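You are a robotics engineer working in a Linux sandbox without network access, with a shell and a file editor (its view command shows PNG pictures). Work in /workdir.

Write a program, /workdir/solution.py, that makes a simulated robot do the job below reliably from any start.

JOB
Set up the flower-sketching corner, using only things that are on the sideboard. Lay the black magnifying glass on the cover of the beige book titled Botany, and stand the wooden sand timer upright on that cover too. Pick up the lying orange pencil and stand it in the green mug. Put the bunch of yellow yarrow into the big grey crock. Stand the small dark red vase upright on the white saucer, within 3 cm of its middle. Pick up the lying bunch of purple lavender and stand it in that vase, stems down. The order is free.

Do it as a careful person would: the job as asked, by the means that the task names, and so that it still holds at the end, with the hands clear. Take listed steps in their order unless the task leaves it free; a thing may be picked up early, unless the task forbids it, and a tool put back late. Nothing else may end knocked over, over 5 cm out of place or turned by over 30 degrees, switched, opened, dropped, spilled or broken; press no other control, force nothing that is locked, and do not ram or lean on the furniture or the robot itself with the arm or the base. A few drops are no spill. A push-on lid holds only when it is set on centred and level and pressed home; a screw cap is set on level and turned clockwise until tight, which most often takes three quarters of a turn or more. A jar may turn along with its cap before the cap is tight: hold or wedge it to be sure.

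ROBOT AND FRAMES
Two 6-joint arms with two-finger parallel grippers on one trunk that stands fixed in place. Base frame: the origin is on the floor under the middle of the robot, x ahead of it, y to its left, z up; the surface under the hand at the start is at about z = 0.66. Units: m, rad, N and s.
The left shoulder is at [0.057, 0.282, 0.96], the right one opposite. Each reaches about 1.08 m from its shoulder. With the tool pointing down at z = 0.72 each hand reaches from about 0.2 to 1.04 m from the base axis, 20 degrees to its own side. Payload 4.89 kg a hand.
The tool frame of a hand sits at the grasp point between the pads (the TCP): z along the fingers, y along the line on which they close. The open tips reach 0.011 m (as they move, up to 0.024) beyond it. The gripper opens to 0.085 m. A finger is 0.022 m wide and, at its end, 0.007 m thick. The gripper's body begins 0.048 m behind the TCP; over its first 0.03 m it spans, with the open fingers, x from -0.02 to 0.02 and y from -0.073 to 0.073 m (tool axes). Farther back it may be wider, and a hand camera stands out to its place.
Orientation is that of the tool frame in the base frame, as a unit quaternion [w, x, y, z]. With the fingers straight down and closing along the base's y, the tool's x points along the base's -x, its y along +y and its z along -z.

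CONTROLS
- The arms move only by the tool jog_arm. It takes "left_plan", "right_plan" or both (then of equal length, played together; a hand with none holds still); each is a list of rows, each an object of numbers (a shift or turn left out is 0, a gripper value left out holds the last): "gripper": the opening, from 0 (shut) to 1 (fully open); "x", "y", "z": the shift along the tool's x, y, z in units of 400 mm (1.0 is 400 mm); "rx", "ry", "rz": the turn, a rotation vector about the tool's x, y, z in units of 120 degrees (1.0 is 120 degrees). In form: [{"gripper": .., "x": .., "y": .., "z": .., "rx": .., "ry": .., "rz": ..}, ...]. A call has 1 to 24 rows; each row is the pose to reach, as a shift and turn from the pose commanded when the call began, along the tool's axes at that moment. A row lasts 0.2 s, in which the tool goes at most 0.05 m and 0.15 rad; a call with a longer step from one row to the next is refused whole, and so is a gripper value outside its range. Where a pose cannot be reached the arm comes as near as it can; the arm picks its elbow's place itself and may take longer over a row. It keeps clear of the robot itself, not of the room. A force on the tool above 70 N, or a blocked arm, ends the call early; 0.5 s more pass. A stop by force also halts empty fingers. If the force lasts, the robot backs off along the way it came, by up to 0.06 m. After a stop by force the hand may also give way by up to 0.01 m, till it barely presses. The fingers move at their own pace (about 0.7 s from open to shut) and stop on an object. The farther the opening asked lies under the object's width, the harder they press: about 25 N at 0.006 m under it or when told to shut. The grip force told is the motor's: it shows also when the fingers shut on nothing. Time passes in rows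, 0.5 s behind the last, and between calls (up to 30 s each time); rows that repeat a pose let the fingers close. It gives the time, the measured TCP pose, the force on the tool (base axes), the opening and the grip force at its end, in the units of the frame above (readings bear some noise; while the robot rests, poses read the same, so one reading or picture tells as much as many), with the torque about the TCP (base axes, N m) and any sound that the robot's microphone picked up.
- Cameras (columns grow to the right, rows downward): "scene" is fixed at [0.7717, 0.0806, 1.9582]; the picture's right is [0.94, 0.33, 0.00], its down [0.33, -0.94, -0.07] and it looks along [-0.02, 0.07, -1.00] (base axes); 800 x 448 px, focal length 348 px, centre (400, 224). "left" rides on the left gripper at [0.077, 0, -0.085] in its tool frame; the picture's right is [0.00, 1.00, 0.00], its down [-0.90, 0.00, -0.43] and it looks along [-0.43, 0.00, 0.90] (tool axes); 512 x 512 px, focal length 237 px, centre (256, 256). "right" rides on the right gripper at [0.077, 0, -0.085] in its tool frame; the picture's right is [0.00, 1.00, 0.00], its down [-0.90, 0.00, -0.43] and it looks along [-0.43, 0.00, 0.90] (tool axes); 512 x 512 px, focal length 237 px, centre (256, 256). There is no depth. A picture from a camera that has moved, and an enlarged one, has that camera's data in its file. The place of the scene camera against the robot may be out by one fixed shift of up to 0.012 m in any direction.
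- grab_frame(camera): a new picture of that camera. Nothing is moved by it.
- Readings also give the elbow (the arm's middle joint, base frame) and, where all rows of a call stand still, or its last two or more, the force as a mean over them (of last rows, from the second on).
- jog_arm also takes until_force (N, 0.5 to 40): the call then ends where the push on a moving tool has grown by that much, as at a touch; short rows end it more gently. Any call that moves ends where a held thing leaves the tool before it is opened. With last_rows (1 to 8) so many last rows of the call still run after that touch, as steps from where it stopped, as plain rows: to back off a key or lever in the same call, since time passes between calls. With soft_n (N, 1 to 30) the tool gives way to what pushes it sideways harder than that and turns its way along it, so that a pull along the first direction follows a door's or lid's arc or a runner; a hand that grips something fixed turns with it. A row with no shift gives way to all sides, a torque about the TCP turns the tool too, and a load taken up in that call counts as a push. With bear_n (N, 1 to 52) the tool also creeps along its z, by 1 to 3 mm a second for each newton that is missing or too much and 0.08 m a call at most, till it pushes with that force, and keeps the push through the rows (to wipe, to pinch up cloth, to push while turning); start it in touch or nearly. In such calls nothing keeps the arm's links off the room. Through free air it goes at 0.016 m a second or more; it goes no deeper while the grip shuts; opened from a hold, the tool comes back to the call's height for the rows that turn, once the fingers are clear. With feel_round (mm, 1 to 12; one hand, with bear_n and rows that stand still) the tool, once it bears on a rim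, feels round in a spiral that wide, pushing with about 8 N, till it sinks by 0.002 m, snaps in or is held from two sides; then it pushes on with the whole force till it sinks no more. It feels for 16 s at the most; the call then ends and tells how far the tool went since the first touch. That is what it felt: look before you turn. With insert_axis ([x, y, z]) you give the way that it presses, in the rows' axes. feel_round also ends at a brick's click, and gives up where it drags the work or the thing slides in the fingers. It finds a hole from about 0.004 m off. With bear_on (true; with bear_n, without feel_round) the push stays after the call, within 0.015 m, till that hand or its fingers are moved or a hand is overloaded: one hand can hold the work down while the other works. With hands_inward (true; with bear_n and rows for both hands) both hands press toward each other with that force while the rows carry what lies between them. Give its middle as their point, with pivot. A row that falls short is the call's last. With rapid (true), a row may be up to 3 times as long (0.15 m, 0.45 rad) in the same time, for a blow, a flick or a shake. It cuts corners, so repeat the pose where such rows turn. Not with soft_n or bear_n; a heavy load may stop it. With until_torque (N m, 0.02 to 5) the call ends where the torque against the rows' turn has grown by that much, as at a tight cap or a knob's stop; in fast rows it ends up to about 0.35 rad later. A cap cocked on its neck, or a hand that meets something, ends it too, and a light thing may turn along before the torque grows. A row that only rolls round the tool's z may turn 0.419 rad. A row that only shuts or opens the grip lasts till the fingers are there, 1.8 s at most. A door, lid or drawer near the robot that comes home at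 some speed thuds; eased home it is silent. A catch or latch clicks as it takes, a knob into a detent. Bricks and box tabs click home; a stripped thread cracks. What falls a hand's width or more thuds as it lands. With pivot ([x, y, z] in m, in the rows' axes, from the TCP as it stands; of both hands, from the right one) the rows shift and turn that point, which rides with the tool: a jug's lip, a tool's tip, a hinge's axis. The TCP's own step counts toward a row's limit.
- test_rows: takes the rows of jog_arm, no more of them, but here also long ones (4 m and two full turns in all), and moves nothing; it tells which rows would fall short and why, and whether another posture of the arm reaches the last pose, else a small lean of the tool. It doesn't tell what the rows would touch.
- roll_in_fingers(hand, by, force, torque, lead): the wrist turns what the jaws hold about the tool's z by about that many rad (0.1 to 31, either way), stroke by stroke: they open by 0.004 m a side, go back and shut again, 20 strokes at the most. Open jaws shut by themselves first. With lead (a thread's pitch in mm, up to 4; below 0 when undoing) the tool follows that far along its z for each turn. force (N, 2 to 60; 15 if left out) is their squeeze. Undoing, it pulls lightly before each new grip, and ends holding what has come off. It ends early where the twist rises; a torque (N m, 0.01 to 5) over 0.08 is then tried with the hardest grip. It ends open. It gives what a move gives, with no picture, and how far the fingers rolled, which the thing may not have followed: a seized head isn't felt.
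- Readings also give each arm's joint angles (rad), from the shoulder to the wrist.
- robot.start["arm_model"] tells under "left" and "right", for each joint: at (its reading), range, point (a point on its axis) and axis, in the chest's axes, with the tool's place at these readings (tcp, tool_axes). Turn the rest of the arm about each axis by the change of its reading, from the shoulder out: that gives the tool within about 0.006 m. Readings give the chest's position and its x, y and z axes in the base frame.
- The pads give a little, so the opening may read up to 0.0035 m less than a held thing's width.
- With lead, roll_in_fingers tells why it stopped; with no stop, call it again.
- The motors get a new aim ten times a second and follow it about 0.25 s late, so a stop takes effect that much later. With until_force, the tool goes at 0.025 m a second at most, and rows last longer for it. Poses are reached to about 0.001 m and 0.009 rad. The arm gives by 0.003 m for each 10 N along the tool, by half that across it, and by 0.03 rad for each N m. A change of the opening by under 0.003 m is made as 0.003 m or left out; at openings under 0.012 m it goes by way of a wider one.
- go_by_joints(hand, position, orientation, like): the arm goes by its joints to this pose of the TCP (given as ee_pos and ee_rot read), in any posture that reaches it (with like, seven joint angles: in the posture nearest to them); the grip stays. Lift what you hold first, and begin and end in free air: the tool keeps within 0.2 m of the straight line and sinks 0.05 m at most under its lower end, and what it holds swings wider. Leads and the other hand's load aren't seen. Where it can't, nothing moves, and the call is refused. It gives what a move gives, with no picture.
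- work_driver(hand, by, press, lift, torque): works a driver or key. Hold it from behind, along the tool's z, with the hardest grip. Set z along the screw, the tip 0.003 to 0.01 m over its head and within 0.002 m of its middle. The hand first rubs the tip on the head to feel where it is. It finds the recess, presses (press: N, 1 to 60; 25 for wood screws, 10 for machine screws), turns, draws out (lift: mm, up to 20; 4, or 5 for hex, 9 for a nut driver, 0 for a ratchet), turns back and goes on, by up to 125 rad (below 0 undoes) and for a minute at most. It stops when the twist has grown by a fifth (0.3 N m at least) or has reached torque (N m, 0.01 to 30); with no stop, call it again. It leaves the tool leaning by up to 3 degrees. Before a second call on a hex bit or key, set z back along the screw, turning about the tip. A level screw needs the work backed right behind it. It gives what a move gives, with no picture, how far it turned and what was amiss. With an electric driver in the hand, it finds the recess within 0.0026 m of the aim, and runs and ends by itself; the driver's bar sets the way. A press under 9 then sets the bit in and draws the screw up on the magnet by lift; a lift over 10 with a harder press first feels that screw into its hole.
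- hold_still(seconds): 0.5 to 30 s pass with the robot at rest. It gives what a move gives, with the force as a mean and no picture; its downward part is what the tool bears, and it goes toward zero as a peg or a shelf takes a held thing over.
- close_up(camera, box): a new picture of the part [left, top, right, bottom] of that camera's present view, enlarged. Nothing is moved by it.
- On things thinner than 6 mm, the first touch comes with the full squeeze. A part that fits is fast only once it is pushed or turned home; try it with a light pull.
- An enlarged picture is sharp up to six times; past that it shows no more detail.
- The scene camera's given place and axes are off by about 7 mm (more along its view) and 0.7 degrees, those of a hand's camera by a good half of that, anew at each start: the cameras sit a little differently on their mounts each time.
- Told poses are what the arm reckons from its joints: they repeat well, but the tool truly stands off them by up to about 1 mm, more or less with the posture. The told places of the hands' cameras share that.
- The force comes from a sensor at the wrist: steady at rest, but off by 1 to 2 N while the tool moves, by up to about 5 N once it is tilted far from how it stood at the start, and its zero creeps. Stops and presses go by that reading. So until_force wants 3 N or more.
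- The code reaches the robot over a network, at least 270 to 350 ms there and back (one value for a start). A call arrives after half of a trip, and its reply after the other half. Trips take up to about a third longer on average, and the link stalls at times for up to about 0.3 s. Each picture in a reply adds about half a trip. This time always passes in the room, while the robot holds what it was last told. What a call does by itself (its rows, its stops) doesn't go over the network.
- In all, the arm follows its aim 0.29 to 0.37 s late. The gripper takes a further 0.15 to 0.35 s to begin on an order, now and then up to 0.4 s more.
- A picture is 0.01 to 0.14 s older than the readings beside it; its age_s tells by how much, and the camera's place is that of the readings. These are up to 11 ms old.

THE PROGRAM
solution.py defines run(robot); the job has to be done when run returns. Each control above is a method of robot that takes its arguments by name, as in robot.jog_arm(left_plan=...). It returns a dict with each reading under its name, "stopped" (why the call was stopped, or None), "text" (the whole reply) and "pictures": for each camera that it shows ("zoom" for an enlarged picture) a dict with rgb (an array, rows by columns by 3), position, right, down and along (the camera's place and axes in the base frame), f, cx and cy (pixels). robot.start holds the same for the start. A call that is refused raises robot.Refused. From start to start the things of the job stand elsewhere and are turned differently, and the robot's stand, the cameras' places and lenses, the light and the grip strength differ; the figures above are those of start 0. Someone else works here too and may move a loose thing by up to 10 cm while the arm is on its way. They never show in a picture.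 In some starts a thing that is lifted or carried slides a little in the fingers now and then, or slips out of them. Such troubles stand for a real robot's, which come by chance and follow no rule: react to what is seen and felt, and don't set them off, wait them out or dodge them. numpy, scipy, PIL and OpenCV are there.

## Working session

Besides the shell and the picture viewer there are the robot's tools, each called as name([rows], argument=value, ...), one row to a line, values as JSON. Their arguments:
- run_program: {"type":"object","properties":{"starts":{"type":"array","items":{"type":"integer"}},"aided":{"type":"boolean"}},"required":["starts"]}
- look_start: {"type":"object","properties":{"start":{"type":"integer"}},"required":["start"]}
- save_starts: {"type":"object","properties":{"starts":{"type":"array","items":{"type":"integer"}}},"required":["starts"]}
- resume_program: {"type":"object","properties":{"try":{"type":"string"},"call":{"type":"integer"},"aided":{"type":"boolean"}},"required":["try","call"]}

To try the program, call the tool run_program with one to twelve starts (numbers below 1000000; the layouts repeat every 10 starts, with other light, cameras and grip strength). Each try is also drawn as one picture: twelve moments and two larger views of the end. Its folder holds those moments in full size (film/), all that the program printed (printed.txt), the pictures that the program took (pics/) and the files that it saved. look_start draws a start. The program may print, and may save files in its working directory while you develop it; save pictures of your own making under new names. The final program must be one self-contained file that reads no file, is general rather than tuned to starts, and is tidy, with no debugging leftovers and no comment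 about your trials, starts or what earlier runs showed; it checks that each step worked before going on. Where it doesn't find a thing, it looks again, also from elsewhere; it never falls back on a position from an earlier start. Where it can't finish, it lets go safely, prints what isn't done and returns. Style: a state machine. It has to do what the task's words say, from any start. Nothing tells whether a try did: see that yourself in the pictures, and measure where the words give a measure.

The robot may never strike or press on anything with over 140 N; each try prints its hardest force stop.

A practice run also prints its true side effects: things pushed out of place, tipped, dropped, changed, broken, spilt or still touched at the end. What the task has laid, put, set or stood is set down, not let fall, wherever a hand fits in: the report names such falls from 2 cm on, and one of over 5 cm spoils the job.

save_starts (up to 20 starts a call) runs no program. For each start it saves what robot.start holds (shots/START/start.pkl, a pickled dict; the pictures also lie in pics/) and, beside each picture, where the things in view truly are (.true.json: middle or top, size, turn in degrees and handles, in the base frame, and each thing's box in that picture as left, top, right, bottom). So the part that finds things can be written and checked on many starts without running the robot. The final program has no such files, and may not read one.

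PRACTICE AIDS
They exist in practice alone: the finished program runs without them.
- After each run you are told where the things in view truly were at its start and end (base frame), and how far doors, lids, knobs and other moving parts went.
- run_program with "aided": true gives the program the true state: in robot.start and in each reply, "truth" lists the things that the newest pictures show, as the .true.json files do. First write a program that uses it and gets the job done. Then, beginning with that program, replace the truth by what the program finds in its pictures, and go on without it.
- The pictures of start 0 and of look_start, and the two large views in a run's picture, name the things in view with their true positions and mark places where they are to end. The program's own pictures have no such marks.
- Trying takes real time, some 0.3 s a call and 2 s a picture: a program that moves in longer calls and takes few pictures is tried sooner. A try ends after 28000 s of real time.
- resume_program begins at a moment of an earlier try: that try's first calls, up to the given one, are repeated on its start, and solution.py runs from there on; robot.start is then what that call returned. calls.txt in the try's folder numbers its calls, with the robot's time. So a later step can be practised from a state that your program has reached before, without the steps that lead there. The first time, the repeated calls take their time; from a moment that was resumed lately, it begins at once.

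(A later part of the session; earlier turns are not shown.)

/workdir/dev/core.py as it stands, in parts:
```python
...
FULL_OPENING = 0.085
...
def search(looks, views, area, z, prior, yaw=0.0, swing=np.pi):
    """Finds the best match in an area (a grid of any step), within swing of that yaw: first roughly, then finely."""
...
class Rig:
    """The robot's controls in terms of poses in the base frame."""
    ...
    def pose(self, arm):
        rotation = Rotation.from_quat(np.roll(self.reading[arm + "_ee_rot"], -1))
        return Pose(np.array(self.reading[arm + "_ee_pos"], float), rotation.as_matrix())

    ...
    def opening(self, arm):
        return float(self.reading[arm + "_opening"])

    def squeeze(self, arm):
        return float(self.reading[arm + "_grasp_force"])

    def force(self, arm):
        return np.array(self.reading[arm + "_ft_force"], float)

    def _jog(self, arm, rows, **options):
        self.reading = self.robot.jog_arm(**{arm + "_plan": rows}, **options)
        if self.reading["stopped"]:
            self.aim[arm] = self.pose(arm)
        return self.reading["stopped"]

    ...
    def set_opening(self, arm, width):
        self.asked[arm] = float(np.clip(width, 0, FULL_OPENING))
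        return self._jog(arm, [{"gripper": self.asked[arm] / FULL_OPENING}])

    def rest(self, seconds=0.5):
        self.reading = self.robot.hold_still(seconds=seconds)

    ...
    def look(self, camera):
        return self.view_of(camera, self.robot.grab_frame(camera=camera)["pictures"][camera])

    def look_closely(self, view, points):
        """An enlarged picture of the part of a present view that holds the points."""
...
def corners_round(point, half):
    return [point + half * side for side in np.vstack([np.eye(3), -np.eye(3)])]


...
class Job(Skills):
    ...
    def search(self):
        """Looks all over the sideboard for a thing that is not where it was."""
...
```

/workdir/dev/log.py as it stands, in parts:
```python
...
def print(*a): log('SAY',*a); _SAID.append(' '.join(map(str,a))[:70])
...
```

```bash
cd /workdir; cat dev/log.py dev/truth.py dev/mk.sh dev/mkres.py dev/ed.py dev/lg.sh dev/g.sh dev/sum.sh; echo ------; cat /tmp/x5.py; ls /tmp/*.py; ls runs | tail -20
```

```text
# ---- development hooks
import pickle, time, builtins, traceback
np.set_printoptions(precision=4,suppress=True,linewidth=170)
_LOG=open('log.txt','w'); _DUMP=open('views.pkl','wb'); TRUTH={}; JOB=[None]; STATE=['']; _N=[0]; _SAID=[]
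def log(*a):
    t=JOB[0].rig.reading.get('time_s',0) if JOB[0] else 0
    _LOG.write(f'{t:6.1f} '+' '.join(map(str,a))+'\n'); _LOG.flush()
def print(*a): log('SAY',*a); _SAID.append(' '.join(map(str,a))[:70])
def _truth(r):
    if 'truth' in r:
        t=r['truth']; t=t['things'] if isinstance(t,dict) else t
        for x in t: TRUTH[x['name']+('/top' if 'top' in x else '')]=x
class Spy:
    def __init__(s,r): s._r=r; s.start=r.start; s.Refused=r.Refused; _truth(r.start); s.n=0
    def __getattr__(s,n):
        f=getattr(s._r,n)
        def g(**k):
            s.n+=1; r=f(**k); _truth(r)
            odd=[x[:x.find(';')][:110] for x in r['text'].split('\n') if x and not x.startswith(('left','right','chest','time_s'))]
            if odd and n not in('grab_frame','close_up'): log('   ODD',s.n,n,odd)
            return r
        return g
_view_of=Rig.view_of
def view_of(s,camera,picture):
    v=_view_of(s,camera,picture); j=JOB[0]; t=j.transfer if j else None; v.index=_N[0]; _N[0]+=1
    pickle.dump(dict(camera=camera,picture={k:(cv2.imencode('.png',np.asarray(x,np.uint8))[1] if k=='rgb' else x) for k,x in picture.items()},reading={k:x for k,x in s.reading.items() if k not in('pictures','truth','arm_model')},truth=dict(TRUTH),state=STATE[0],name=t and t.name,arm=t and t.arm,holding=j and list(j.held),hold=t and t.hold,grasp=t and (t.grasp.p,t.grasp.R),error=dict(s.camera_error),things=j and j.scene and {k:(x.p,x.R) for k,x in j.scene.things.items()}),_DUMP); _DUMP.flush()
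    return v
Rig.view_of=view_of
_search=search
def search(looks,views,*a,**k):
    f=_search(looks,views,*a,**k); n=[k for d in(LOOKS,{"timer2":TIMER_ON_COVER,"end":LOWER_END['lavender'],'pend':LOWER_END['pencil'],'heads':HEADS_FROM_ABOVE}) for k,v in d.items() if v is looks]
    log('    see',n[0] if n else '?',f'#{_N[0]-1}x{len(views)} {f.fit:.2f}/{f.visible:.2f}',f.pose.p.round(3),round(np.degrees(azimuth(f.pose.R[:,0]))),inspect.stack()[1].function); return f
import inspect
_hang=hanging_pose
def hanging_pose(name,sights,expected,tool):
    P=_hang(name,sights,expected,tool); log('    hang',len(sights),'shift in tool',((P.p-expected.p)@tool.R*1000).round(1),'turn',round(np.degrees(np.arccos(min(1,P.R[:,0]@expected.R[:,0]))),1),'eyes',[(round(np.degrees(azimuth(e-P.p))),round(np.linalg.norm(e-P.p),2)) for e,_ in sights]); return P
_area=colour_area
def colour_area(f,v,*a):
    x=_area(f,v,*a); log('    area',f.__name__,v.camera,f'#{_N[0]-1}',round(x,1)); return x
_so=Rig.set_opening
def _set(s,arm,w):
    r=_so(s,arm,w)
    if STATE[0] not in('approach','survey'): log(f'    grip {arm[0]} {w*1000:.1f}: {s.opening(arm)*1000:.1f}/{s.squeeze(arm):.1f}')
    return r
Rig.set_opening=_set
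def _spy(c,n,show):
    f=getattr(c,n)
    def g(s,*a,**k): r=f(s,*a,**k); log('   ',n,show(s,r,*a)); return r
    setattr(c,n,g)
_spy(Skills,'lower',lambda s,r,arm,*a:(round(r,4),s.rig.force(arm),s.rig.opening(arm),s.rig.squeeze(arm)))
_spy(Skills,'holds',lambda s,r,arm:(r,s.rig.opening(arm),s.rig.squeeze(arm)))
_spy(Skills,'feel_for_top',lambda s,r,arm,p,g:round(r.p[2]-p.p[2],4))
_spy(Skills,'squeeze_gently',lambda s,r,arm,w:f'{s.rig.asked[arm]*1000:.1f}>{s.rig.opening(arm)*1000:.1f}/{s.rig.squeeze(arm):.1f}')
_fg=find_gripped
def find_gripped(n,v,b):
    P=_fg(n,v,b); d=b.inverse()@P; log('    gripped',(d.p*1000).round(1),round(np.degrees(azimuth(d.R[:,0])),1)); return P
_spy(Skills,'aim_camera',lambda s,r,*a:r)
def _wrap(n):
    f=getattr(Job,n)
    def g(s):
        STATE[0]=n; t=s.transfer; t0=time.process_time(); log(n.upper(),t and t.name,'call',s.rig.robot.n)
        try: return f(s)
        finally:
            t=s.transfer
            x=[k for k,v in NAMES.items() if t and v==t.name]; x=TRUTH.get(x[0]) if x else None
            if n in('choose','hand_over') and t: log('  plan',t.hold,t.arm,'flip',np.sign(t.q_hover[4]),'cost',round(t.cost,1),'lean',round(np.degrees(np.arccos(min(1,-t.grasp.R[2,2])))),'side',np.sign(t.grasp.R[0,0]),'down',t.set_down.pose.p,f'cpu {time.process_time()-t0:.1f}')
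            elif x or time.process_time()-t0>3: log('  end',n,x and (x['centre'],x['yaw'],x['tilt']),f'cpu {time.process_time()-t0:.1f}')
            if n=='survey' and s.scene: log('board',s.scene.board,'clutter',len(s.scene.clutter)); pickle.dump([dict(vars(s.scene.board)),s.scene.clutter],open('scene.pkl','wb'))
    setattr(Job,n,g)
for _s in State:
    if _s is not State.DONE: _wrap(_s.name.lower())
def run(robot):
    JOB[0]=Job(Spy(robot))
    try: JOB[0].run()
    except Exception: log(traceback.format_exc()); builtins.print('CRASH',traceback.format_exc()[-300:]); pass
    finally: builtins.print(' | '.join(_SAID)[:500])
NAMES={'magnifying glass':'magnifier','botany book':'book','sand timer':'timer','pencil':'pencil','mug':'mug','yarrow bunch':'yarrow','stoneware crock':'crock','glazed vase':'vase','saucer':'saucer','lavender bunch':'lavender'}
def truth_poses(things):
    out={}
    for t in things:
        n=NAMES.get(t['name'])
        if n is None: continue
        yaw=np.radians(t['yaw']); R=turn(yaw*UP)
        if n=='mug':
            if 'top' in t: out[n]=Pose(at_height(t['top'],.66),R)
            elif n not in out: out[n]=Pose(at_height(t['centre'],.66)-.018*R[:,0],R)
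            continue
        c=np.array(t['centre']); f=at_height(c,t['foot_top_z'][0])
        if n=='book': out[n]=Pose(at_height(c,.7),R)
        elif n=='pencil': R=turn((yaw+np.pi/2)*UP); out[n]=Pose(at_height(c,.66)-.089*R[:,0],R)
        elif n in LENGTH: out[n]=Pose(at_height(c,.66)-LENGTH[n]/2*R[:,0],R)
        elif n=='magnifier': R=turn((yaw+MAGFLIP)*UP); out[n]=Pose(f-.029*R[:,0],R)
        else: out[n]=Pose(f,np.eye(3))
    return out
MAGFLIP=0
#!/bin/bash
cd /workdir; cat src/*.py > dev/core.py; [ -n "$1" ] && cat dev/core.py "$@" > solution.py; true
# mkres.py RUN VIEWINDEX "placed names" [extra.py]: solution.py that takes up the job with the scene known at that view
import sys,subprocess
exec(open('/workdir/dev/dv.py').read())
run,i,placed=sys.argv[1],int(sys.argv[2]),sys.argv[3].split()
R=records(run); r=R[i]; b,cl=pickle.load(open(f'/workdir/runs/{run}/scene.pkl','rb'))
L=lambda x: np.asarray(x,float).tolist()
eye=L(R[0]['picture']['position'])
txt=f'''
def _survey(s):
    b=Board(np.array({L(b['origin'])}),np.array({L(b['inward'])}),{float(b['depth'])},tuple({L(b['ends'])}),{float(b['z'])})
    s.scene=Scene(b,{{k:Pose(np.array(p),np.array(R)) for k,(p,R) in { {k:(L(p),L(R)) for k,(p,R) in r['things'].items()} }.items()}},[tuple(t) for t in {L(cl)}],set({placed}))
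    s.rig.camera_error={{k:np.array(v) for k,v in { {k:L(v) for k,v in r['error'].items()} }.items()}}
    spots=[b.point(u,v) for u in np.arange(b.ends[0]-.15,b.ends[1],.12) for v in (-.1,-.25,-.38)]
    cl=[(*p[:2],-1,.1,b.z+.25) for p in spots if min(gap(p,shoulder(a)) for a in ARMS)>.36]
    for a in ARMS: s.parking[a]=parking_posture(Space(b,cl,a,np.array([-.9,-.5,1.6,1.1,1.57,0]),FULL_OPENING),a,np.array({eye}))
    return experiment(s) if 'experiment' in globals() else State.CHOOSE
Job.survey=_survey
'''
open('/tmp/res.py','w').write(txt)
subprocess.run(['bash','/workdir/dev/mk.sh','dev/truth.py','dev/log.py','/tmp/res.py']+sys.argv[4:])
def sub(path,a,b,n=1):
    path='/workdir/src/'+path if '/' not in path else path
    s=open(path).read(); assert s.count(a)>=1,(path,a); open(path,'w').write(s.replace(a,b) if n==0 else s.replace(a,b,n))
def between(path,a,b,new):
    path='/workdir/src/'+path if '/' not in path else path
    s=open(path).read(); i=s.index(a); j=s.index(b,i); open(path,'w').write(s[:i]+new+s[j:])
#!/bin/bash
# compact log: lg.sh RUN [from] [to]
awk -v a=${2:-0} -v b=${3:-99999} '$1+0>=a && $1+0<=b' /workdir/runs/$1/log.txt | grep -v -e 'aim_camera True' -e 'holds (True' -e 'as much as was asked' -e ' board ' | sed -e 's/np.float64//g' -e 's/array//g' -e 's/  */ /g' | cut -c1-${W:-170}
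#!/bin/bash
# g.sh RUN PATTERN SECONDS [nth]
t=$(grep "$2" /workdir/runs/$1/log.txt | sed -n "${4:-1}p" | awk '{print $1}')
awk -v a=$t -v d=$3 '$1+0>=a && $1+0<=a+d' /workdir/runs/$1/log.txt | grep -v -e aim_cam -e "${X:-zzz}" | sed -e 's/np.float64//g' -e 's/  */ /g' -e 's/cpu.*//' -e 's/array//g' -e 's/: the force on the tool changed by as much as was asked//' -e 's/; the commanded.*//' -e 's/the held thing left the tool/LEFT/' -e 's/jog_arm //' | cut -c1-${W:-120}; echo
#!/bin/bash
# one paragraph per start of a batch
for d in /workdir/runs/$1_*; do r=$(basename $d); echo -n "${r#*start}: "; W=400 /workdir/dev/lg.sh $r | grep -e SAY -e 'ODD' -e 'hang ' -e ' lower ' -e 'holds' -e Traceback | grep -v 'row 1 .*left the tool' | sed -E -e 's/^ ?[0-9.]+ (lower|hang)/\1/' -e 's/lower \(\(([-0-9.]+)\).*/L\1/' -e 's/hang ([0-9]) shift in tool \[ ?([^]]*)\] turn ([0-9.]+) eyes.*/H\1[\2]\3/' -e "s/jog_arm //" -e 's/stopped in row/row/' -e 's/; the commanded.*//' -e 's/the held thing left the tool/LEFT/' | cut -c1-90 | tr '\n' ' '; echo; done
------
def run(robot):
    rig=Rig(robot); a='left'
    for w in (10.5,):
        line=f'{w}: '
        for n in range(40):
            t=rig.reading['time_s']
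            rig.set_opening(a,(w+0.15*(n%3-1))/1000); f=rig.squeeze(a); dt=rig.reading['time_s']-t; line+=f"{rig.opening(a)*1000:.1f}/{f:.0f}"+(f'({dt:.1f})' if dt>2.1 else '')
            rig.rest(); line+=(f">{rig.squeeze(a):.0f} " if abs(f-rig.squeeze(a))>1.5 else ' ')
            rig.set_opening(a,0.034)
        print(line)
/tmp/a.py
/tmp/a1.py
/tmp/e1.py
/tmp/e1lib.py
/tmp/e2.py
/tmp/exp_solution.py
/tmp/gr.py
/tmp/res.py
/tmp/slips.py
/tmp/t1.py
/tmp/t10.py
/tmp/t2.py
/tmp/t3.py
/tmp/t4.py
/tmp/t5.py
/tmp/t6.py
/tmp/t7.py
/tmp/t8.py
/tmp/t9.py
/tmp/v1.py
/tmp/v2.py
/tmp/x1.py
/tmp/x2.py
/tmp/x3.py
/tmp/x4.py
/tmp/x5.py
056_start54
056_start55
056_start56
056_start57
056_start58
056_start59
057_start50
058_start50
059_start50
060_start50
061_start57
062_start57
063_start57
064_start50
065_start50
066_start50
067_start50
068_start54
069_start50
070_start50
```

```bash
cd /workdir; cat runs/070_start50/printed.txt | head -20 | cut -c1-900; cat runs/069_start50/printed.txt | cut -c1-600 | head; cat runs/067_start50/printed.txt | cut -c1-600 | head; sed -n 70,80p runs/056_start50/calls.txt | cut -c1-150; sed -n 114,123p runs/056_start50/calls.txt | cut -c1-150; tail -5 runs/070_start50/calls.txt | cut -c1-150; wc -l runs/070_start50/calls.txt
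```

```text
10.5: 12.8/6 12.8/6 11.2/2(2.9) 11.2/2 11.2/0 11.2/2 11.2/1 11.2/0 11.2/0 11.2/2 11.2/2 11.2/1 11.2/3 11.2/1 11.2/1 11.2/2 11.2/2 11.2/1 11.2/2 11.2/1 11.2/1 11.2/3 11.2/1 11.2/1 11.2/2 11.2/2 11.2/1 11.2/2 11.2/2 11.2/0 11.2/2 11.2/1 11.2/1 11.2/2 11.2/2 11.2/1 11.2/2 11.2/1 11.2/2 11.2/3 
0.0122 8.0 [-0.9, -0.1, 0.4] [([0.341, 0.206, 0.678], -52.0, 1)]
11.2: 13.1/5.1(1.6)>6 13.1/4.8(1.5)>4 13.1/4.6(1.5)>5 13.1/4.5(1.5)>4 13.1/4.9(1.8)>4 13.1/4.8(1.6)>5 
10.6: 12.8/7.8(1.5)>7 12.8/10.6(1.5)>10 13.1/6.1(1.7)>6 12.8/9.3(1.8)>9 13.1/6.0(1.6)>6 12.8/9.3(2.0)>10 
70 184.9 s jog_arm
71 185.2 s grab_frame
72 188.7 s jog_arm
73 190.7 s jog_arm
74 191.9 s jog_arm
75 192.2 s grab_frame
76 194.6 s jog_arm
77 195.9 s hold_still
78 196.2 s grab_frame
79 198.7 s jog_arm
80 200.4 s jog_arm
114 293.9 s jog_arm
115 294.3 s grab_frame
116 297.8 s jog_arm
117 299.9 s jog_arm
118 301.1 s jog_arm
119 301.4 s grab_frame
120 303.8 s jog_arm
121 305.1 s hold_still
122 305.5 s grab_frame
123 307.9 s jog_arm
235 482.9 s hold_still
236 484.5 s jog_arm
237 486.1 s jog_arm
238 487.4 s hold_still
239 489.2 s jog_arm
239 runs/070_start50/calls.txt
```

```bash
cd /workdir; cat > /tmp/x6.py <<'E'
def run(robot):
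    rig=Rig(robot); a='left'
    def nowait(w):
        rig.asked[a]=w
        rig._jog(a,[{"gripper":w/FULL_OPENING,"z":-0.0001/0.4},{"z":0.0}])
    line=''
    for n in range(90):
        nowait((10.5+0.15*(n%3-1))/1000); o,f=rig.opening(a),rig.squeeze(a)
        rig.rest(0.6); line+=(f"[{o*1000:.1f}/{f:.0f}]" if f>11 else '')+f"{rig.opening(a)*1000:.1f}/{rig.squeeze(a):.0f} "
        nowait(0.030); rig.rest(0.5)
    print(line)
E
bash dev/mk.sh /tmp/x6.py
```

```text
(no output)
```

resume_program(try="056_start50", call=119)

```text
start 50: the program ran to its end; ended at 885 s after 360 calls; force stops 0; side effects: cut yarrow broken; picture: runs/071_start50/film.png
truly, at the start (base frame, m): magnifying glass middle [0.772, 0.004, 0.664], turned 54.0 degrees; botany book middle [0.773, -0.237, 0.696], turned -36.0 degrees; sand timer middle [0.727, 0.198, 0.7], turned 89.0 degrees; pencil middle [0.276, 0.162, 0.664], turned 45.0 degrees; yarrow bunch middle [0.435, 0.211, 0.678], turned -49.0 degrees; stoneware crock middle [0.969, -0.066, 0.779], turned 126.0 degrees; glazed vase middle [0.616, 0.067, 0.715], turned 80.0 degrees; saucer middle [0.489, -0.094, 0.669], turned -133.0 degrees; lavender bunch middle [0.525, 0.402, 0.671], turned 161.0 degrees
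truly, at the end (base frame, m): magnifying glass middle [0.792, -0.21, 0.704], turned -30.0 degrees; botany book middle [0.773, -0.237, 0.696], turned -36.0 degrees; sand timer middle [0.756, -0.267, 0.74], turned 59.0 degrees; pencil middle [0.276, 0.162, 0.664], turned 45.0 degrees; mug top [0.371, 0.572, 0.667], turned -111.0 degrees; yarrow bunch middle [0.341, 0.206, 0.678], turned -52.0 degrees; stoneware crock middle [0.969, -0.066, 0.779], turned 126.0 degrees; glazed vase middle [0.616, 0.067, 0.715], turned 80.0 degrees; saucer middle [0.489, -0.094, 0.669], turned -133.0 degrees; lavender bunch middle [0.525, 0.402, 0.671], turned 161.0 degrees; mint bunch middle [0.264, 0.411, 0.67], turned 127.0 degrees; middle sideboard door middle [0.232, 0.11, 0.399], turned to 0.0 degrees (shut 0.0, open 100.0); mug middle [0.365, 0.555, 0.707], turned -111.0 degrees; geranium bunch middle [-0.025, 0.556, 0.679], turned -45.0 degrees
truly, parts that move: middle sideboard door turns from 0 (shut) to 100 (open) degrees: 0 at the start, 0 to 0 on the way, 0 at the end
12.8/7 12.8/6 12.5/4 11.5/3 12.2/2 11.5/2 11.5/4 11.2/2 11.5/1 11.2/3 11.5/1 11.5/0 11.2/2 11.5/2 11.5/1 11.2/2 11.5/2 11.5/1 11.2/2 11.5/2 11.5/1 11.2/3 11.5/1 11.5/1 11.2/2 11.5/2 11.2/2 10.9/0 11.2/0 11.2/0 10.9/1 10.9/1 10.9/0 10.9/0 11.2/1 11.2/0 10.9/1 10.9/1 10.9/1 10.9/0 11.2/0 11.2/0 10.9/1 10.9/1 10.9/1 10.9/0 11.2/0 11.2/0 10.9/2 10.9/1 10.9/0 10.9/0 11.2/0 11.2/0 10.9/1 10.9/1 10.9/0 10.9/0 11.2/0 11.2/0 10.9/2 10.9/0 10.9/0 10.9/0 11.2/0 11.2/0 10.9/1 10.9/1 10.9/0 10.9/0 11.2/0 11.2/1 10.9/2 10.9/1 10.9/0 10.9/0 11.2/0 11.2/1 10.9/1 10.9/1 10.9/0 10.9/0 11.2/0 11.2/1 10.9/2 10.9/1 10.9/1 10.9/0 11.2/0 11.2/0
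```

```bash
cd /workdir; for r in 064 065 066 067 069 070; do echo $r $(wc -l < runs/${r}_start50/calls.txt) $(head -c 300 runs/${r}_start50/printed.txt); done; ls runs/067_start50; sed -n 74,80p runs/067_start50/calls.txt; sed -n 118,130p runs/067_start50/calls.txt
cat > /tmp/x6.py <<'E'
def run(robot):
    from PIL import Image
    rig=Rig(robot); a='left'
    def nowait(w):
        rig.asked[a]=w
        rig._jog(a,[{"gripper":w/FULL_OPENING,"z":-0.0001/0.4},{"z":0.0}])
    ims=[]
    def pic():
        v=rig.look(a); ims.append(cv2.resize(rig.look_closely(v,corners_round(rig.pose(a).p+rig.pose(a).R[:,2]*0.015,0.025)).rgb,(400,400)))
    pic()
    for n in range(2):
        nowait((10.5+0.15*(n%3-1))/1000); o,f=rig.opening(a),rig.squeeze(a)
        rig.rest(0.6); print(o,f,rig.opening(a),rig.squeeze(a),rig.force(a),rig.pose(a).p); pic()
        nowait(0.030); rig.rest(0.5); pic()
    Image.fromarray(np.hstack(ims)).save('m.png')
E
bash dev/mk.sh /tmp/x6.py
```

```text
064 295 start 45.4/9.5 [61. 0. 23.] 10 | rest 45.4/9.0 [61. 1. 23.] 10 | 0 45.4/9.6 [61. 1. 24.] 10 | 0 45.4/9.9 [60. 1. 24.] 23 | 8 45.4/9.8 [61. 1. 23.] 37 | 16 45.4/8.9 [61. 1. 23.] 49 | 24 45.4/9.5 [61. 1. 23.] 61 | 32 45.4/9.2 [61. 1. 24.] 71 | 40 45.4/9.6 [60. 1. 24.] 80 | 48 45.4/9.7 [61. 1
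065 274
066 173
067 111 11.2: 13.1/5.1(1.6)>6 13.1/4.8(1.5)>4 13.1/4.6(1.5)>5 13.1/4.5(1.5)>4 13.1/4.9(1.8)>4 13.1/4.8(1.6)>5 10.6: 12.8/7.8(1.5)>7 12.8/10.6(1.5)>10 13.1/6.1(1.7)>6 12.8/9.3(1.8)>9 13.1/6.0(1.6)>6 12.8/9.3(2.0)>10
069 121 0.0122 8.0 [-0.9, -0.1, 0.4] [([0.341, 0.206, 0.678], -52.0, 1)]
070 239 10.5: 12.8/6 12.8/6 11.2/2(2.9) 11.2/2 11.2/0 11.2/2 11.2/1 11.2/0 11.2/0 11.2/2 11.2/2 11.2/1 11.2/3 11.2/1 11.2/1 11.2/2 11.2/2 11.2/1 11.2/2 11.2/1 11.2/1 11.2/3 11.2/1 11.2/1 11.2/2 11.2/2 11.2/1 11.2/2 11.2/2 11.2/0 11.2/2 11.2/1 11.2/1 11.2/2 11.2/2 11.2/1 11.2/2 11.2/1 11.2/2 11.2/3
calls.txt
film
film.png
pics
printed.txt
solution.py
74 191.2 s jog_arm
75 191.5 s grab_frame
76 192.8 s jog_arm
77 194.4 s jog_arm
78 195.8 s hold_still
79 197.4 s jog_arm
80 198.9 s jog_arm
```

resume_program(try="056_start50", call=119)

```text
start 50: the program ran to its end; ended at 320 s after 18 calls; force stops 0; side effects: none; picture: runs/072_start50/film.png
truly, at the start (base frame, m): magnifying glass middle [0.772, 0.004, 0.664], turned 54.0 degrees; botany book middle [0.773, -0.237, 0.696], turned -36.0 degrees; sand timer middle [0.727, 0.198, 0.7], turned 89.0 degrees; pencil middle [0.276, 0.162, 0.664], turned 45.0 degrees; yarrow bunch middle [0.435, 0.211, 0.678], turned -49.0 degrees; stoneware crock middle [0.969, -0.066, 0.779], turned 126.0 degrees; glazed vase middle [0.616, 0.067, 0.715], turned 80.0 degrees; saucer middle [0.489, -0.094, 0.669], turned -133.0 degrees; lavender bunch middle [0.525, 0.402, 0.671], turned 161.0 degrees
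truly, at the end (base frame, m): magnifying glass middle [0.792, -0.21, 0.704], turned -30.0 degrees; botany book middle [0.773, -0.237, 0.696], turned -36.0 degrees; sand timer middle [0.756, -0.267, 0.74], turned 59.0 degrees; pencil middle [0.276, 0.162, 0.664], turned 45.0 degrees; mug top [0.371, 0.572, 0.667], turned -111.0 degrees; yarrow bunch middle [0.341, 0.206, 0.678], turned -52.0 degrees; stoneware crock middle [0.969, -0.066, 0.779], turned 126.0 degrees; glazed vase middle [0.616, 0.067, 0.715], turned 80.0 degrees; saucer middle [0.489, -0.094, 0.669], turned -133.0 degrees; lavender bunch middle [0.525, 0.402, 0.671], turned 161.0 degrees; mint bunch middle [0.264, 0.411, 0.67], turned 127.0 degrees; middle sideboard door middle [0.232, 0.11, 0.399], turned to 0.0 degrees (shut 0.0, open 100.0); mug middle [0.365, 0.555, 0.707], turned -111.0 degrees; geranium bunch middle [-0.025, 0.556, 0.679], turned -45.0 degrees
truly, parts that move: middle sideboard door turns from 0 (shut) to 100 (open) degrees: 0 at the start, 0 to 0 on the way, 0 at the end
0.0128 7.0 0.0128 6.9 [-0.9  0.1  0.2] [0.3152 0.2406 0.6869]
0.0128 5.4 0.0128 5.7 [-0.9  0.1  0.1] [0.3152 0.2406 0.6868]
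```

View /workdir/runs/072_start50/m.png

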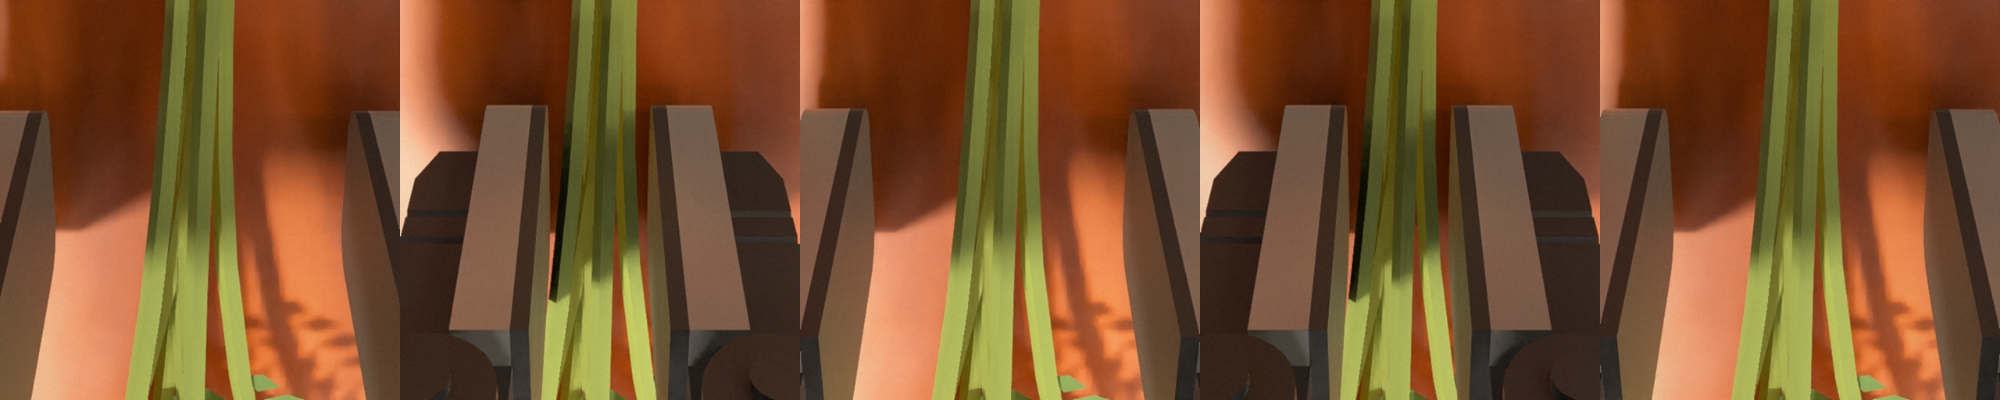

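```bash
cd /workdir; ls -la --time-style=full-iso runs/071_start50 runs/072_start50 | cut -c30-110
```

```text
4096 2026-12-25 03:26:44.195261666 +0000 .
4096 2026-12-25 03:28:02.883265428 +0000 ..
0084 1970-01-01 00:00:00.000000000 +0000 calls.txt
4096 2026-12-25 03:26:44.171261665 +0000 film
7279 1970-01-01 00:00:00.000000000 +0000 film.png
4096 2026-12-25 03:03:47.197436442 +0000 pics
 631 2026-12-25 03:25:41.380674235 +0000 printed.txt
3716 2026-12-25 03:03:44.360446205 +0000 solution.py



4096 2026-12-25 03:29:53.707270726 +0000 .
4096 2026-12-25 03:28:02.883265428 +0000 ..
2736 1970-01-01 00:00:00.000000000 +0000 calls.txt
4096 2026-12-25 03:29:53.699270725 +0000 film
1465 1970-01-01 00:00:00.000000000 +0000 film.png
2009 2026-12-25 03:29:03.363268319 +0000 m.png
4096 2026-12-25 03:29:02.859715362 +0000 pics
 124 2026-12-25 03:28:44.783642096 +0000 printed.txt
3921 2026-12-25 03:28:02.890919711 +0000 solution.py
```

```bash
cd /workdir; cat > /tmp/x6.py <<'E'
def run(robot):
    from PIL import Image
    rig=Rig(robot); a='left'
    def nowait(w):
        rig.asked[a]=w
        rig._jog(a,[{"gripper":w/FULL_OPENING,"z":-0.0001/0.4},{"z":0.0}])
    ims=[]
    def pic():
        v=rig.look(a); ims.append(cv2.resize(rig.look_closely(v,corners_round(rig.pose(a).p+rig.pose(a).R[:,2]*0.015,0.035)).rgb,(512,512)))
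    for n in range(4):
        nowait((10.5+0.15*(n%3-1))/1000); o,f=rig.opening(a),rig.squeeze(a)
        rig.rest(0.6); print(o,f,rig.opening(a),rig.squeeze(a),rig.force(a),rig.pose(a).p)
        if n==3: pic()
        nowait(0.030); rig.rest(0.5)
    pic()
    Image.fromarray(np.hstack(ims)).save('m.png')
E
bash dev/mk.sh /tmp/x6.py
```

```text
(no output)
```

resume_program(try="056_start50", call=119)

```text
start 50: the program ran to its end; ended at 331 s after 20 calls; force stops 0; side effects: cut yarrow broken; picture: runs/073_start50/film.png
truly, at the start (base frame, m): magnifying glass middle [0.772, 0.004, 0.664], turned 54.0 degrees; botany book middle [0.773, -0.237, 0.696], turned -36.0 degrees; sand timer middle [0.727, 0.198, 0.7], turned 89.0 degrees; pencil middle [0.276, 0.162, 0.664], turned 45.0 degrees; yarrow bunch middle [0.435, 0.211, 0.678], turned -49.0 degrees; stoneware crock middle [0.969, -0.066, 0.779], turned 126.0 degrees; glazed vase middle [0.616, 0.067, 0.715], turned 80.0 degrees; saucer middle [0.489, -0.094, 0.669], turned -133.0 degrees; lavender bunch middle [0.525, 0.402, 0.671], turned 161.0 degrees
truly, at the end (base frame, m): magnifying glass middle [0.792, -0.21, 0.704], turned -30.0 degrees; botany book middle [0.773, -0.237, 0.696], turned -36.0 degrees; sand timer middle [0.756, -0.267, 0.74], turned 59.0 degrees; pencil middle [0.276, 0.162, 0.664], turned 45.0 degrees; mug top [0.371, 0.572, 0.667], turned -111.0 degrees; yarrow bunch middle [0.341, 0.206, 0.678], turned -52.0 degrees; stoneware crock middle [0.969, -0.066, 0.779], turned 126.0 degrees; glazed vase middle [0.616, 0.067, 0.715], turned 80.0 degrees; saucer middle [0.489, -0.094, 0.669], turned -133.0 degrees; lavender bunch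 middle [0.525, 0.402, 0.671], turned 161.0 degrees; mint bunch middle [0.264, 0.411, 0.67], turned 127.0 degrees; middle sideboard door middle [0.232, 0.11, 0.399], turned to 0.0 degrees (shut 0.0, open 100.0); mug middle [0.365, 0.555, 0.707], turned -111.0 degrees; geranium bunch middle [-0.025, 0.556, 0.679], turned -45.0 degrees
truly, parts that move: middle sideboard door turns from 0 (shut) to 100 (open) degrees: 0 at the start, 0 to 0 on the way, 0 at the end
0.0128 6.9 0.0128 6.9 [-0.9  0.   0.3] [0.3152 0.2406 0.6869]
0.0128 5.4 0.0128 5.7 [-0.9 -0.2  0.3] [0.3152 0.2406 0.6868]
0.0205 0.2 0.0115 3.2 [-0.9  0.  -0.4] [0.3152 0.2404 0.6875]
0.0115 4.1 0.0115 3.9 [-0.8  0.  -0.6] [0.3152 0.2404 0.6875]
```

View /workdir/runs/073_start50/m.png

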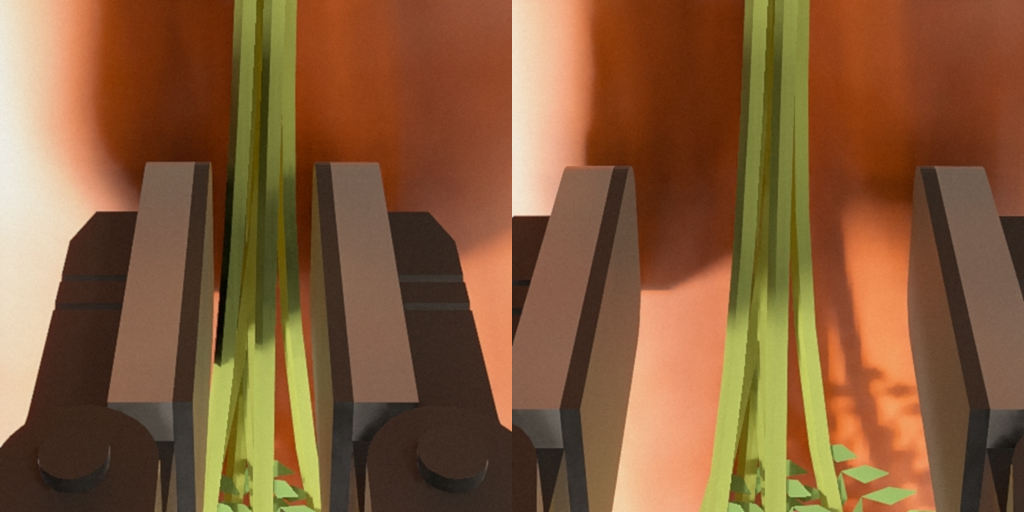

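```bash
cd /workdir; cat > /tmp/x6.py <<'E'
def run(robot):
    rig=Rig(robot); a='left'
    line=''
    for w in (15.5,10.65,30,15.5,10.65,15.5,10.65,15.5,10.65):
        t=rig.reading['time_s']; rig.set_opening(a,w/1000)
        line+=f"{w}: {rig.opening(a)*1000:.1f}/{rig.squeeze(a):.1f}({rig.reading['time_s']-t:.1f}) z{rig.pose(a).p[2]:.4f} | "
    print(line)
E
bash dev/mk.sh /tmp/x6.py
```

```text
(no output)
```

resume_program(try="056_start50", call=119)

```text
start 50: the program ran to its end; ended at 317 s after 9 calls; force stops 0; side effects: cut yarrow broken; cut yarrow is still touched; picture: runs/074_start50/film.png
truly, at the start (base frame, m): magnifying glass middle [0.772, 0.004, 0.664], turned 54.0 degrees; botany book middle [0.773, -0.237, 0.696], turned -36.0 degrees; sand timer middle [0.727, 0.198, 0.7], turned 89.0 degrees; pencil middle [0.276, 0.162, 0.664], turned 45.0 degrees; yarrow bunch middle [0.435, 0.211, 0.678], turned -49.0 degrees; stoneware crock middle [0.969, -0.066, 0.779], turned 126.0 degrees; glazed vase middle [0.616, 0.067, 0.715], turned 80.0 degrees; saucer middle [0.489, -0.094, 0.669], turned -133.0 degrees; lavender bunch middle [0.525, 0.402, 0.671], turned 161.0 degrees
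truly, at the end (base frame, m): magnifying glass middle [0.792, -0.21, 0.704], turned -30.0 degrees; botany book middle [0.773, -0.237, 0.696], turned -36.0 degrees; sand timer middle [0.756, -0.267, 0.74], turned 59.0 degrees; pencil middle [0.276, 0.162, 0.664], turned 45.0 degrees; mug top [0.371, 0.572, 0.667], turned -111.0 degrees; yarrow bunch middle [0.341, 0.206, 0.678], turned -52.0 degrees; stoneware crock middle [0.969, -0.066, 0.779], turned 126.0 degrees; glazed vase middle [0.616, 0.067, 0.715], turned 80.0 degrees; saucer middle [0.489, -0.094, 0.669], turned -133.0 degrees; lavender bunch middle [0.525, 0.402, 0.671], turned 161.0 degrees; mint bunch middle [0.264, 0.411, 0.67], turned 127.0 degrees; middle sideboard door middle [0.232, 0.11, 0.399], turned to 0.0 degrees (shut 0.0, open 100.0); mug middle [0.365, 0.555, 0.707], turned -111.0 degrees; geranium bunch middle [-0.025, 0.556, 0.679], turned -45.0 degrees
truly, parts that move: middle sideboard door turns from 0 (shut) to 100 (open) degrees: 0 at the start, 0 to 0 on the way, 0 at the end
15.5: 15.4/0.2(2.0) z0.6869 | 10.65: 12.2/3.5(2.5) z0.6869 | 30: 30.4/0.1(1.6) z0.6869 | 15.5: 15.4/0.0(1.6) z0.6869 | 10.65: 12.5/4.8(1.5) z0.6869 | 15.5: 15.4/0.1(1.5) z0.6869 | 10.65: 12.5/5.2(1.3) z0.6869 | 15.5: 15.4/0.1(1.6) z0.6869 | 10.65: 12.5/4.6(1.4) z0.6869 |
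```

```bash
cd /workdir; cat /tmp/gr.py; python3 /tmp/gr.py yarrow 052 056 | cut -c1-260 | head -60
```

```text
import sys,re,glob
name=sys.argv[1]
for b in sys.argv[2:]:
  for d in sorted(glob.glob(f'/workdir/runs/{b}_*')):
    out=[];on=False
    for l in open(d+'/log.txt'):
        m=re.match(r'\s*[\d.]+ ([A-Z_]+) (\w+) call',l)
        if m and m.group(1)!='ODD':
            on=m.group(2)==name and m.group(1) not in('CHOOSE','CHECK','APPROACH')
            if on and m.group(1) in('GRASP','RECOVER'): out.append('|'+m.group(1)[0])
        if 'plan' in l and {'lavender':'plan lavender','yarrow':'plan stems'}[name] in l: out.append('L'+re.search(r'lean (\d+)',l).group(1))
        if not on: continue
        m=re.search(r'grip \w ([\d.]+): ([\d.]+)/([\d.]+)',l)
        if m and float(m.group(3))>1: out.append(f'{float(m.group(1)):.0f}>{m.group(2)}/{float(m.group(3)):.0f}')
        m=re.search(r'holds \((\w+), ([\d.]+), ([\d.]+)',l)
        if m:
            x=f'h{float(m.group(2))*1000:.1f}/{float(m.group(3)):.0f}'
            if not out or out[-1]!=x: out.append(x)
        if 'left the tool' in l: out.append('!')
        m=re.search(r'squeeze_gently (\S+)',l)
        if m: out.append('='+m.group(1).split('>')[1])
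    print(d.split('start')[1],*out)
23 L20 |G 9>13.2/9 =13.2/8.8 h13.2/9 |G 32>37.2/10 =37.2/10.2 h36.0/7 h36.0/8 h36.0/7 h36.0/8 h36.0/7
28 L10 |G 9>13.1/9 =13.1/9.1 h13.1/9 |G 32>36.0/10 =35.5/9.4 h34.7/7
31 L10 |G 9>13.3/8 =13.3/8.7 h13.3/9 h13.3/8 h13.3/9 |G 32>36.1/10 =36.1/9.6 h35.7/8
35 L20 |G 9>12.8/13 =12.8/13.8 h12.8/14 h12.8/13 h12.8/14 |G 32>37.1/13 =37.1/12.9 h35.1/9 h33.9/4 h33.6/4 h33.9/3 h33.6/4 h33.6/3 h33.6/4 h33.6/3 h33.6/4 h33.6/3 h33.6/4 h33.6/3 h33.6/4 h33.6/3 h33.6/4 ! ! |R h29.6/0
40 L20 |G 9>12.8/11 =12.8/10.3 h12.8/10 h12.8/11 h12.8/10 |G 32>36.0/11 =35.7/9.9 h34.8/8 h34.8/7 h34.8/8
42 L20 |G 9>12.8/9 =12.8/9.1 h12.8/9 |G 32>35.9/8 =35.9/9.5 h35.3/7 h35.3/6
44 L10 |G 9>12.9/11 =12.9/10.3 h12.9/10 |G 32>35.9/13 =35.9/12.3 h34.8/8 h34.0/5
46 L10 |G 9>12.8/13 =12.8/13.4 h12.8/13 |G 32>36.4/13 =36.4/13.2 h34.7/8 h34.7/9 h34.0/7
50 L20 |G 9>12.8/14 =12.5/13.0 h12.5/13 ! ! |R h7.0/0 L20 |G |R L10 |G 9>12.5/15 =12.2/8.0 h12.2/8 h12.2/9 |G 36>37.8/6 34>36.8/9 =36.8/8.4 ! h31.4/0 |R h28.2/0 L13 |G 9>11.5/6 8>11.2/16 =10.9/16.9 h10.9/17 h10.9/16 |G 36>38.7/14 =38.1/12.3 ! h32.6/0 |R h30.1/
51 L10 |G 9>13.3/7 =13.3/7.1 h13.3/7 h13.3/6 |G 36>37.6/5 34>37.6/7 =37.6/7.2 h36.4/3 h36.4/4 h36.4/3 h35.5/3 h36.0/3
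52 L20 |G 9>13.2/11 =12.8/10.9 h12.8/11 h12.8/10 h12.8/11 |G 36>38.4/6 39>38.4/6 34>37.6/10 =37.6/10.6 h35.9/7 ! ! |R h30.4/0 L20 |G 9>12.8/11 =12.8/10.3 h12.8/10 h12.8/11 |G 36>39.9/11 =39.7/11.1 ! h32.3/0 |R h29.6/0 L10 |G 9>12.8/9 =12.8/9.0 h12.8/9 h12.8/8 
53 L20 |G 9>12.9/11 =12.9/11.0 h12.9/11 h12.9/10 |G 36>38.8/10 =38.8/10.6 h37.1/5 h37.1/4 h37.1/5 h36.7/5 h36.4/3 ! ! h32.6/0 |R h29.6/0
54 L10 |G 9>13.3/10 =12.7/10.2 h12.7/10 h12.7/11 |G 36>38.0/6 34>37.7/9 =37.7/9.9 h35.6/4 h35.6/3 h35.6/4 h35.6/3 h35.6/4
55 L20 |G 9>13.2/8 =13.2/7.8 h13.2/8 h13.2/7 |G 36>38.1/6 34>37.3/7 33>35.9/9 =35.9/8.6 h35.9/7 h34.8/5
56 L10 |G |R L10 |G 9>13.1/8 =13.1/8.1 h13.1/8 |G 36>38.0/4 39>38.0/5 34>38.0/7 =38.0/8.4 h35.7/4 h35.7/3 31>33.6/5 h33.1/5 h33.6/5
57 L20 |G 9>12.7/9 =12.7/8.9 h12.7/9 |G 36>38.0/7 34>37.2/9 =37.2/9.0 h36.4/4
58 L10 |G 9>13.3/8 =13.3/7.4 h13.3/7 h13.3/8 |G 36>37.5/5 34>37.2/7 33>36.3/9 =36.3/8.2 h35.7/6 h35.3/6 h35.3/7 h35.3/5
59 L10 |G 9>12.8/11 =12.8/10.0 h12.8/10 h12.8/11 h12.8/10 |G 36>37.6/4 34>37.2/11 =37.2/10.8 h35.2/4 h35.6/3 h35.2/4 h35.2/3 h35.6/3
```

```bash
cd /workdir; cat > /tmp/gs.py <<'E'
import sys,re,glob,numpy as np
for name in('yarrow','lavender'):
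  rows=[]
  for b in sys.argv[1:]:
    for d in sorted(glob.glob(f'/workdir/runs/{b}_*')):
      S={};on=False;got=None
      for l in open(d+'/log.txt'):
        m=re.match(r'\s*[\d.]+ ([A-Z_]+) (\w+) call',l)
        if m and m.group(1)!='ODD': on=m.group(2)==name and m.group(1)=='GRASP'
        m=re.search(r'grip (\w) ([\d.]+): ([\d.]+)/([\d.]+)',l)
        if m:
            if float(m.group(2))==0: S.setdefault(m.group(1),[]).append(float(m.group(4)))
            elif on and got is None and float(m.group(4))>1.5: got=(float(m.group(2)),float(m.group(3)),float(m.group(4)),m.group(1))
      if got and S: rows.append((np.median(sum(S.values(),[])),*got,d.split('start')[1],{k:[round(x) for x in v] for k,v in S.items()}))
  print(name)
  for r in sorted(rows,key=lambda r:r[0]): print(f'{r[0]:.0f}: {r[1]}>{r[2]}/{r[3]} {r[4]}{r[5]}', r[6] if name=='yarrow' and len(r[6])>1 else '',end=' | ')
  print()
E
python3 /tmp/gs.py 029 052 056
```

```text
yarrow
21: 52.0>53.9/6.6 l43 {'r': [21, 21, 21], 'l': [21]} | 22: 9.4>13.1/7.7 r56 {'r': [22, 22, 22], 'l': [22]} | 22: 9.4>13.3/7.7 r58 {'r': [22, 21, 22], 'l': [22]} | 23: 9.4>13.2/7.7 l55 {'r': [22, 23, 23], 'l': [23]} | 24: 52.0>55.2/6.6 l47 {'r': [24, 24, 24], 'l': [24]} | 25: 9.4>13.3/6.9 r51  | 26: 9.2>13.2/9.4 l23 {'r': [26, 26, 26], 'l': [26]} | 28: 9.2>12.8/13.4 l35 {'r': [28, 27, 28], 'l': [28]} | 29: 49.0>51.7/5.5 l42 {'r': [29, 28], 'l': [29]} | 29: 9.2>12.8/9.0 l42 {'r': [29, 29, 29], 'l': [28]} | 29: 52.0>54.5/4.2 r38 {'r': [29, 29, 29], 'l': [29]} | 30: 9.4>12.7/8.7 l57 {'r': [29, 29, 30], 'l': [30]} | 30: 9.2>13.3/8.3 r31  | 32: 52.0>53.6/3.1 r48 {'r': [32, 32, 32], 'l': [32]} | 33: 52.0>55.2/8.4 r28 {'r': [33, 33, 33], 'l': [33]} | 33: 9.2>13.1/9.3 r28  | 34: 9.2>12.8/10.6 l40 {'r': [34, 34], 'l': [34, 34, 34]} |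 34: 9.4>12.8/10.7 r59  | 34: 52.0>54.8/10.1 l40 {'r': [34, 34], 'l': [35, 34]} | 35: 9.4>13.2/11.0 l52  | 35: 45.9>48.6/6.2 l49 {'r': [35, 35, 35], 'l': [35]} | 35: 52.0>54.0/4.6 r46 {'r': [35, 34, 35], 'l': [35]} | 35: 9.2>12.8/13.2 r46 {'r': [35, 35, 35], 'l': [34]} | 37: 9.4>12.9/11.3 l53 {'r': [37, 37, 37], 'l': [37]} | 38: 52.0>53.6/5.2 r41  | 41: 52.0>55.1/8.6 l45 {'r': [41, 41, 40], 'l': [41]} | 41: 9.4>13.3/9.9 r54 {'r': [40, 41, 41], 'l': [41]} | 43: 9.2>12.9/10.6 r44 {'r': [43, 43, 42], 'l': [43]} | 43: 49.0>51.1/5.6 r44 {'r': [43, 42, 43], 'l': [43]} | 44: 9.4>12.8/13.6 l50 {'r': [45, 45, 44], 'l': [44]} | 
lavender
21: 45.0>47.1/4.4 r43  | 22: 43.3>46.7/7.4 r56  | 22: 43.3>46.8/8.7 r58  | 23: 43.3>46.7/8.1 l55  | 24: 45.0>47.1/4.3 r47  | 25: 43.3>46.7/6.4 l51  | 26: 16.7>23.7/21.9 r23  | 28: 16.7>24.1/23.8 r35  | 29: 16.7>23.1/15.2 r42  | 29: 42.0>43.7/4.2 r38  | 30: 43.3>46.4/10.2 r57  | 30: 16.7>23.6/19.0 r31  | 32: 45.0>46.0/3.8 r48  | 33: 42.0>43.5/4.6 r28  | 33: 16.7>18.4/5.3 r28  | 34: 16.7>22.9/17.7 l40  | 34: 43.3>46.0/9.5 r59  | 34: 45.0>46.7/17.7 l40  | 35: 43.3>46.4/8.7 r52  | 35: 45.0>47.1/4.5 r49  | 35: 38.9>38.3/27.1 r46  | 35: 16.7>21.6/25.7 r46  | 37: 43.3>46.2/9.6 r53  | 38: 45.0>47.3/4.7 l41  | 41: 45.0>47.3/6.5 l45  | 41: 43.3>46.3/8.8 r54  | 43: 16.7>22.6/19.7 r44  | 43: 45.0>47.4/4.3 r44  | 44: 43.3>46.4/12.1 l50  | 
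```

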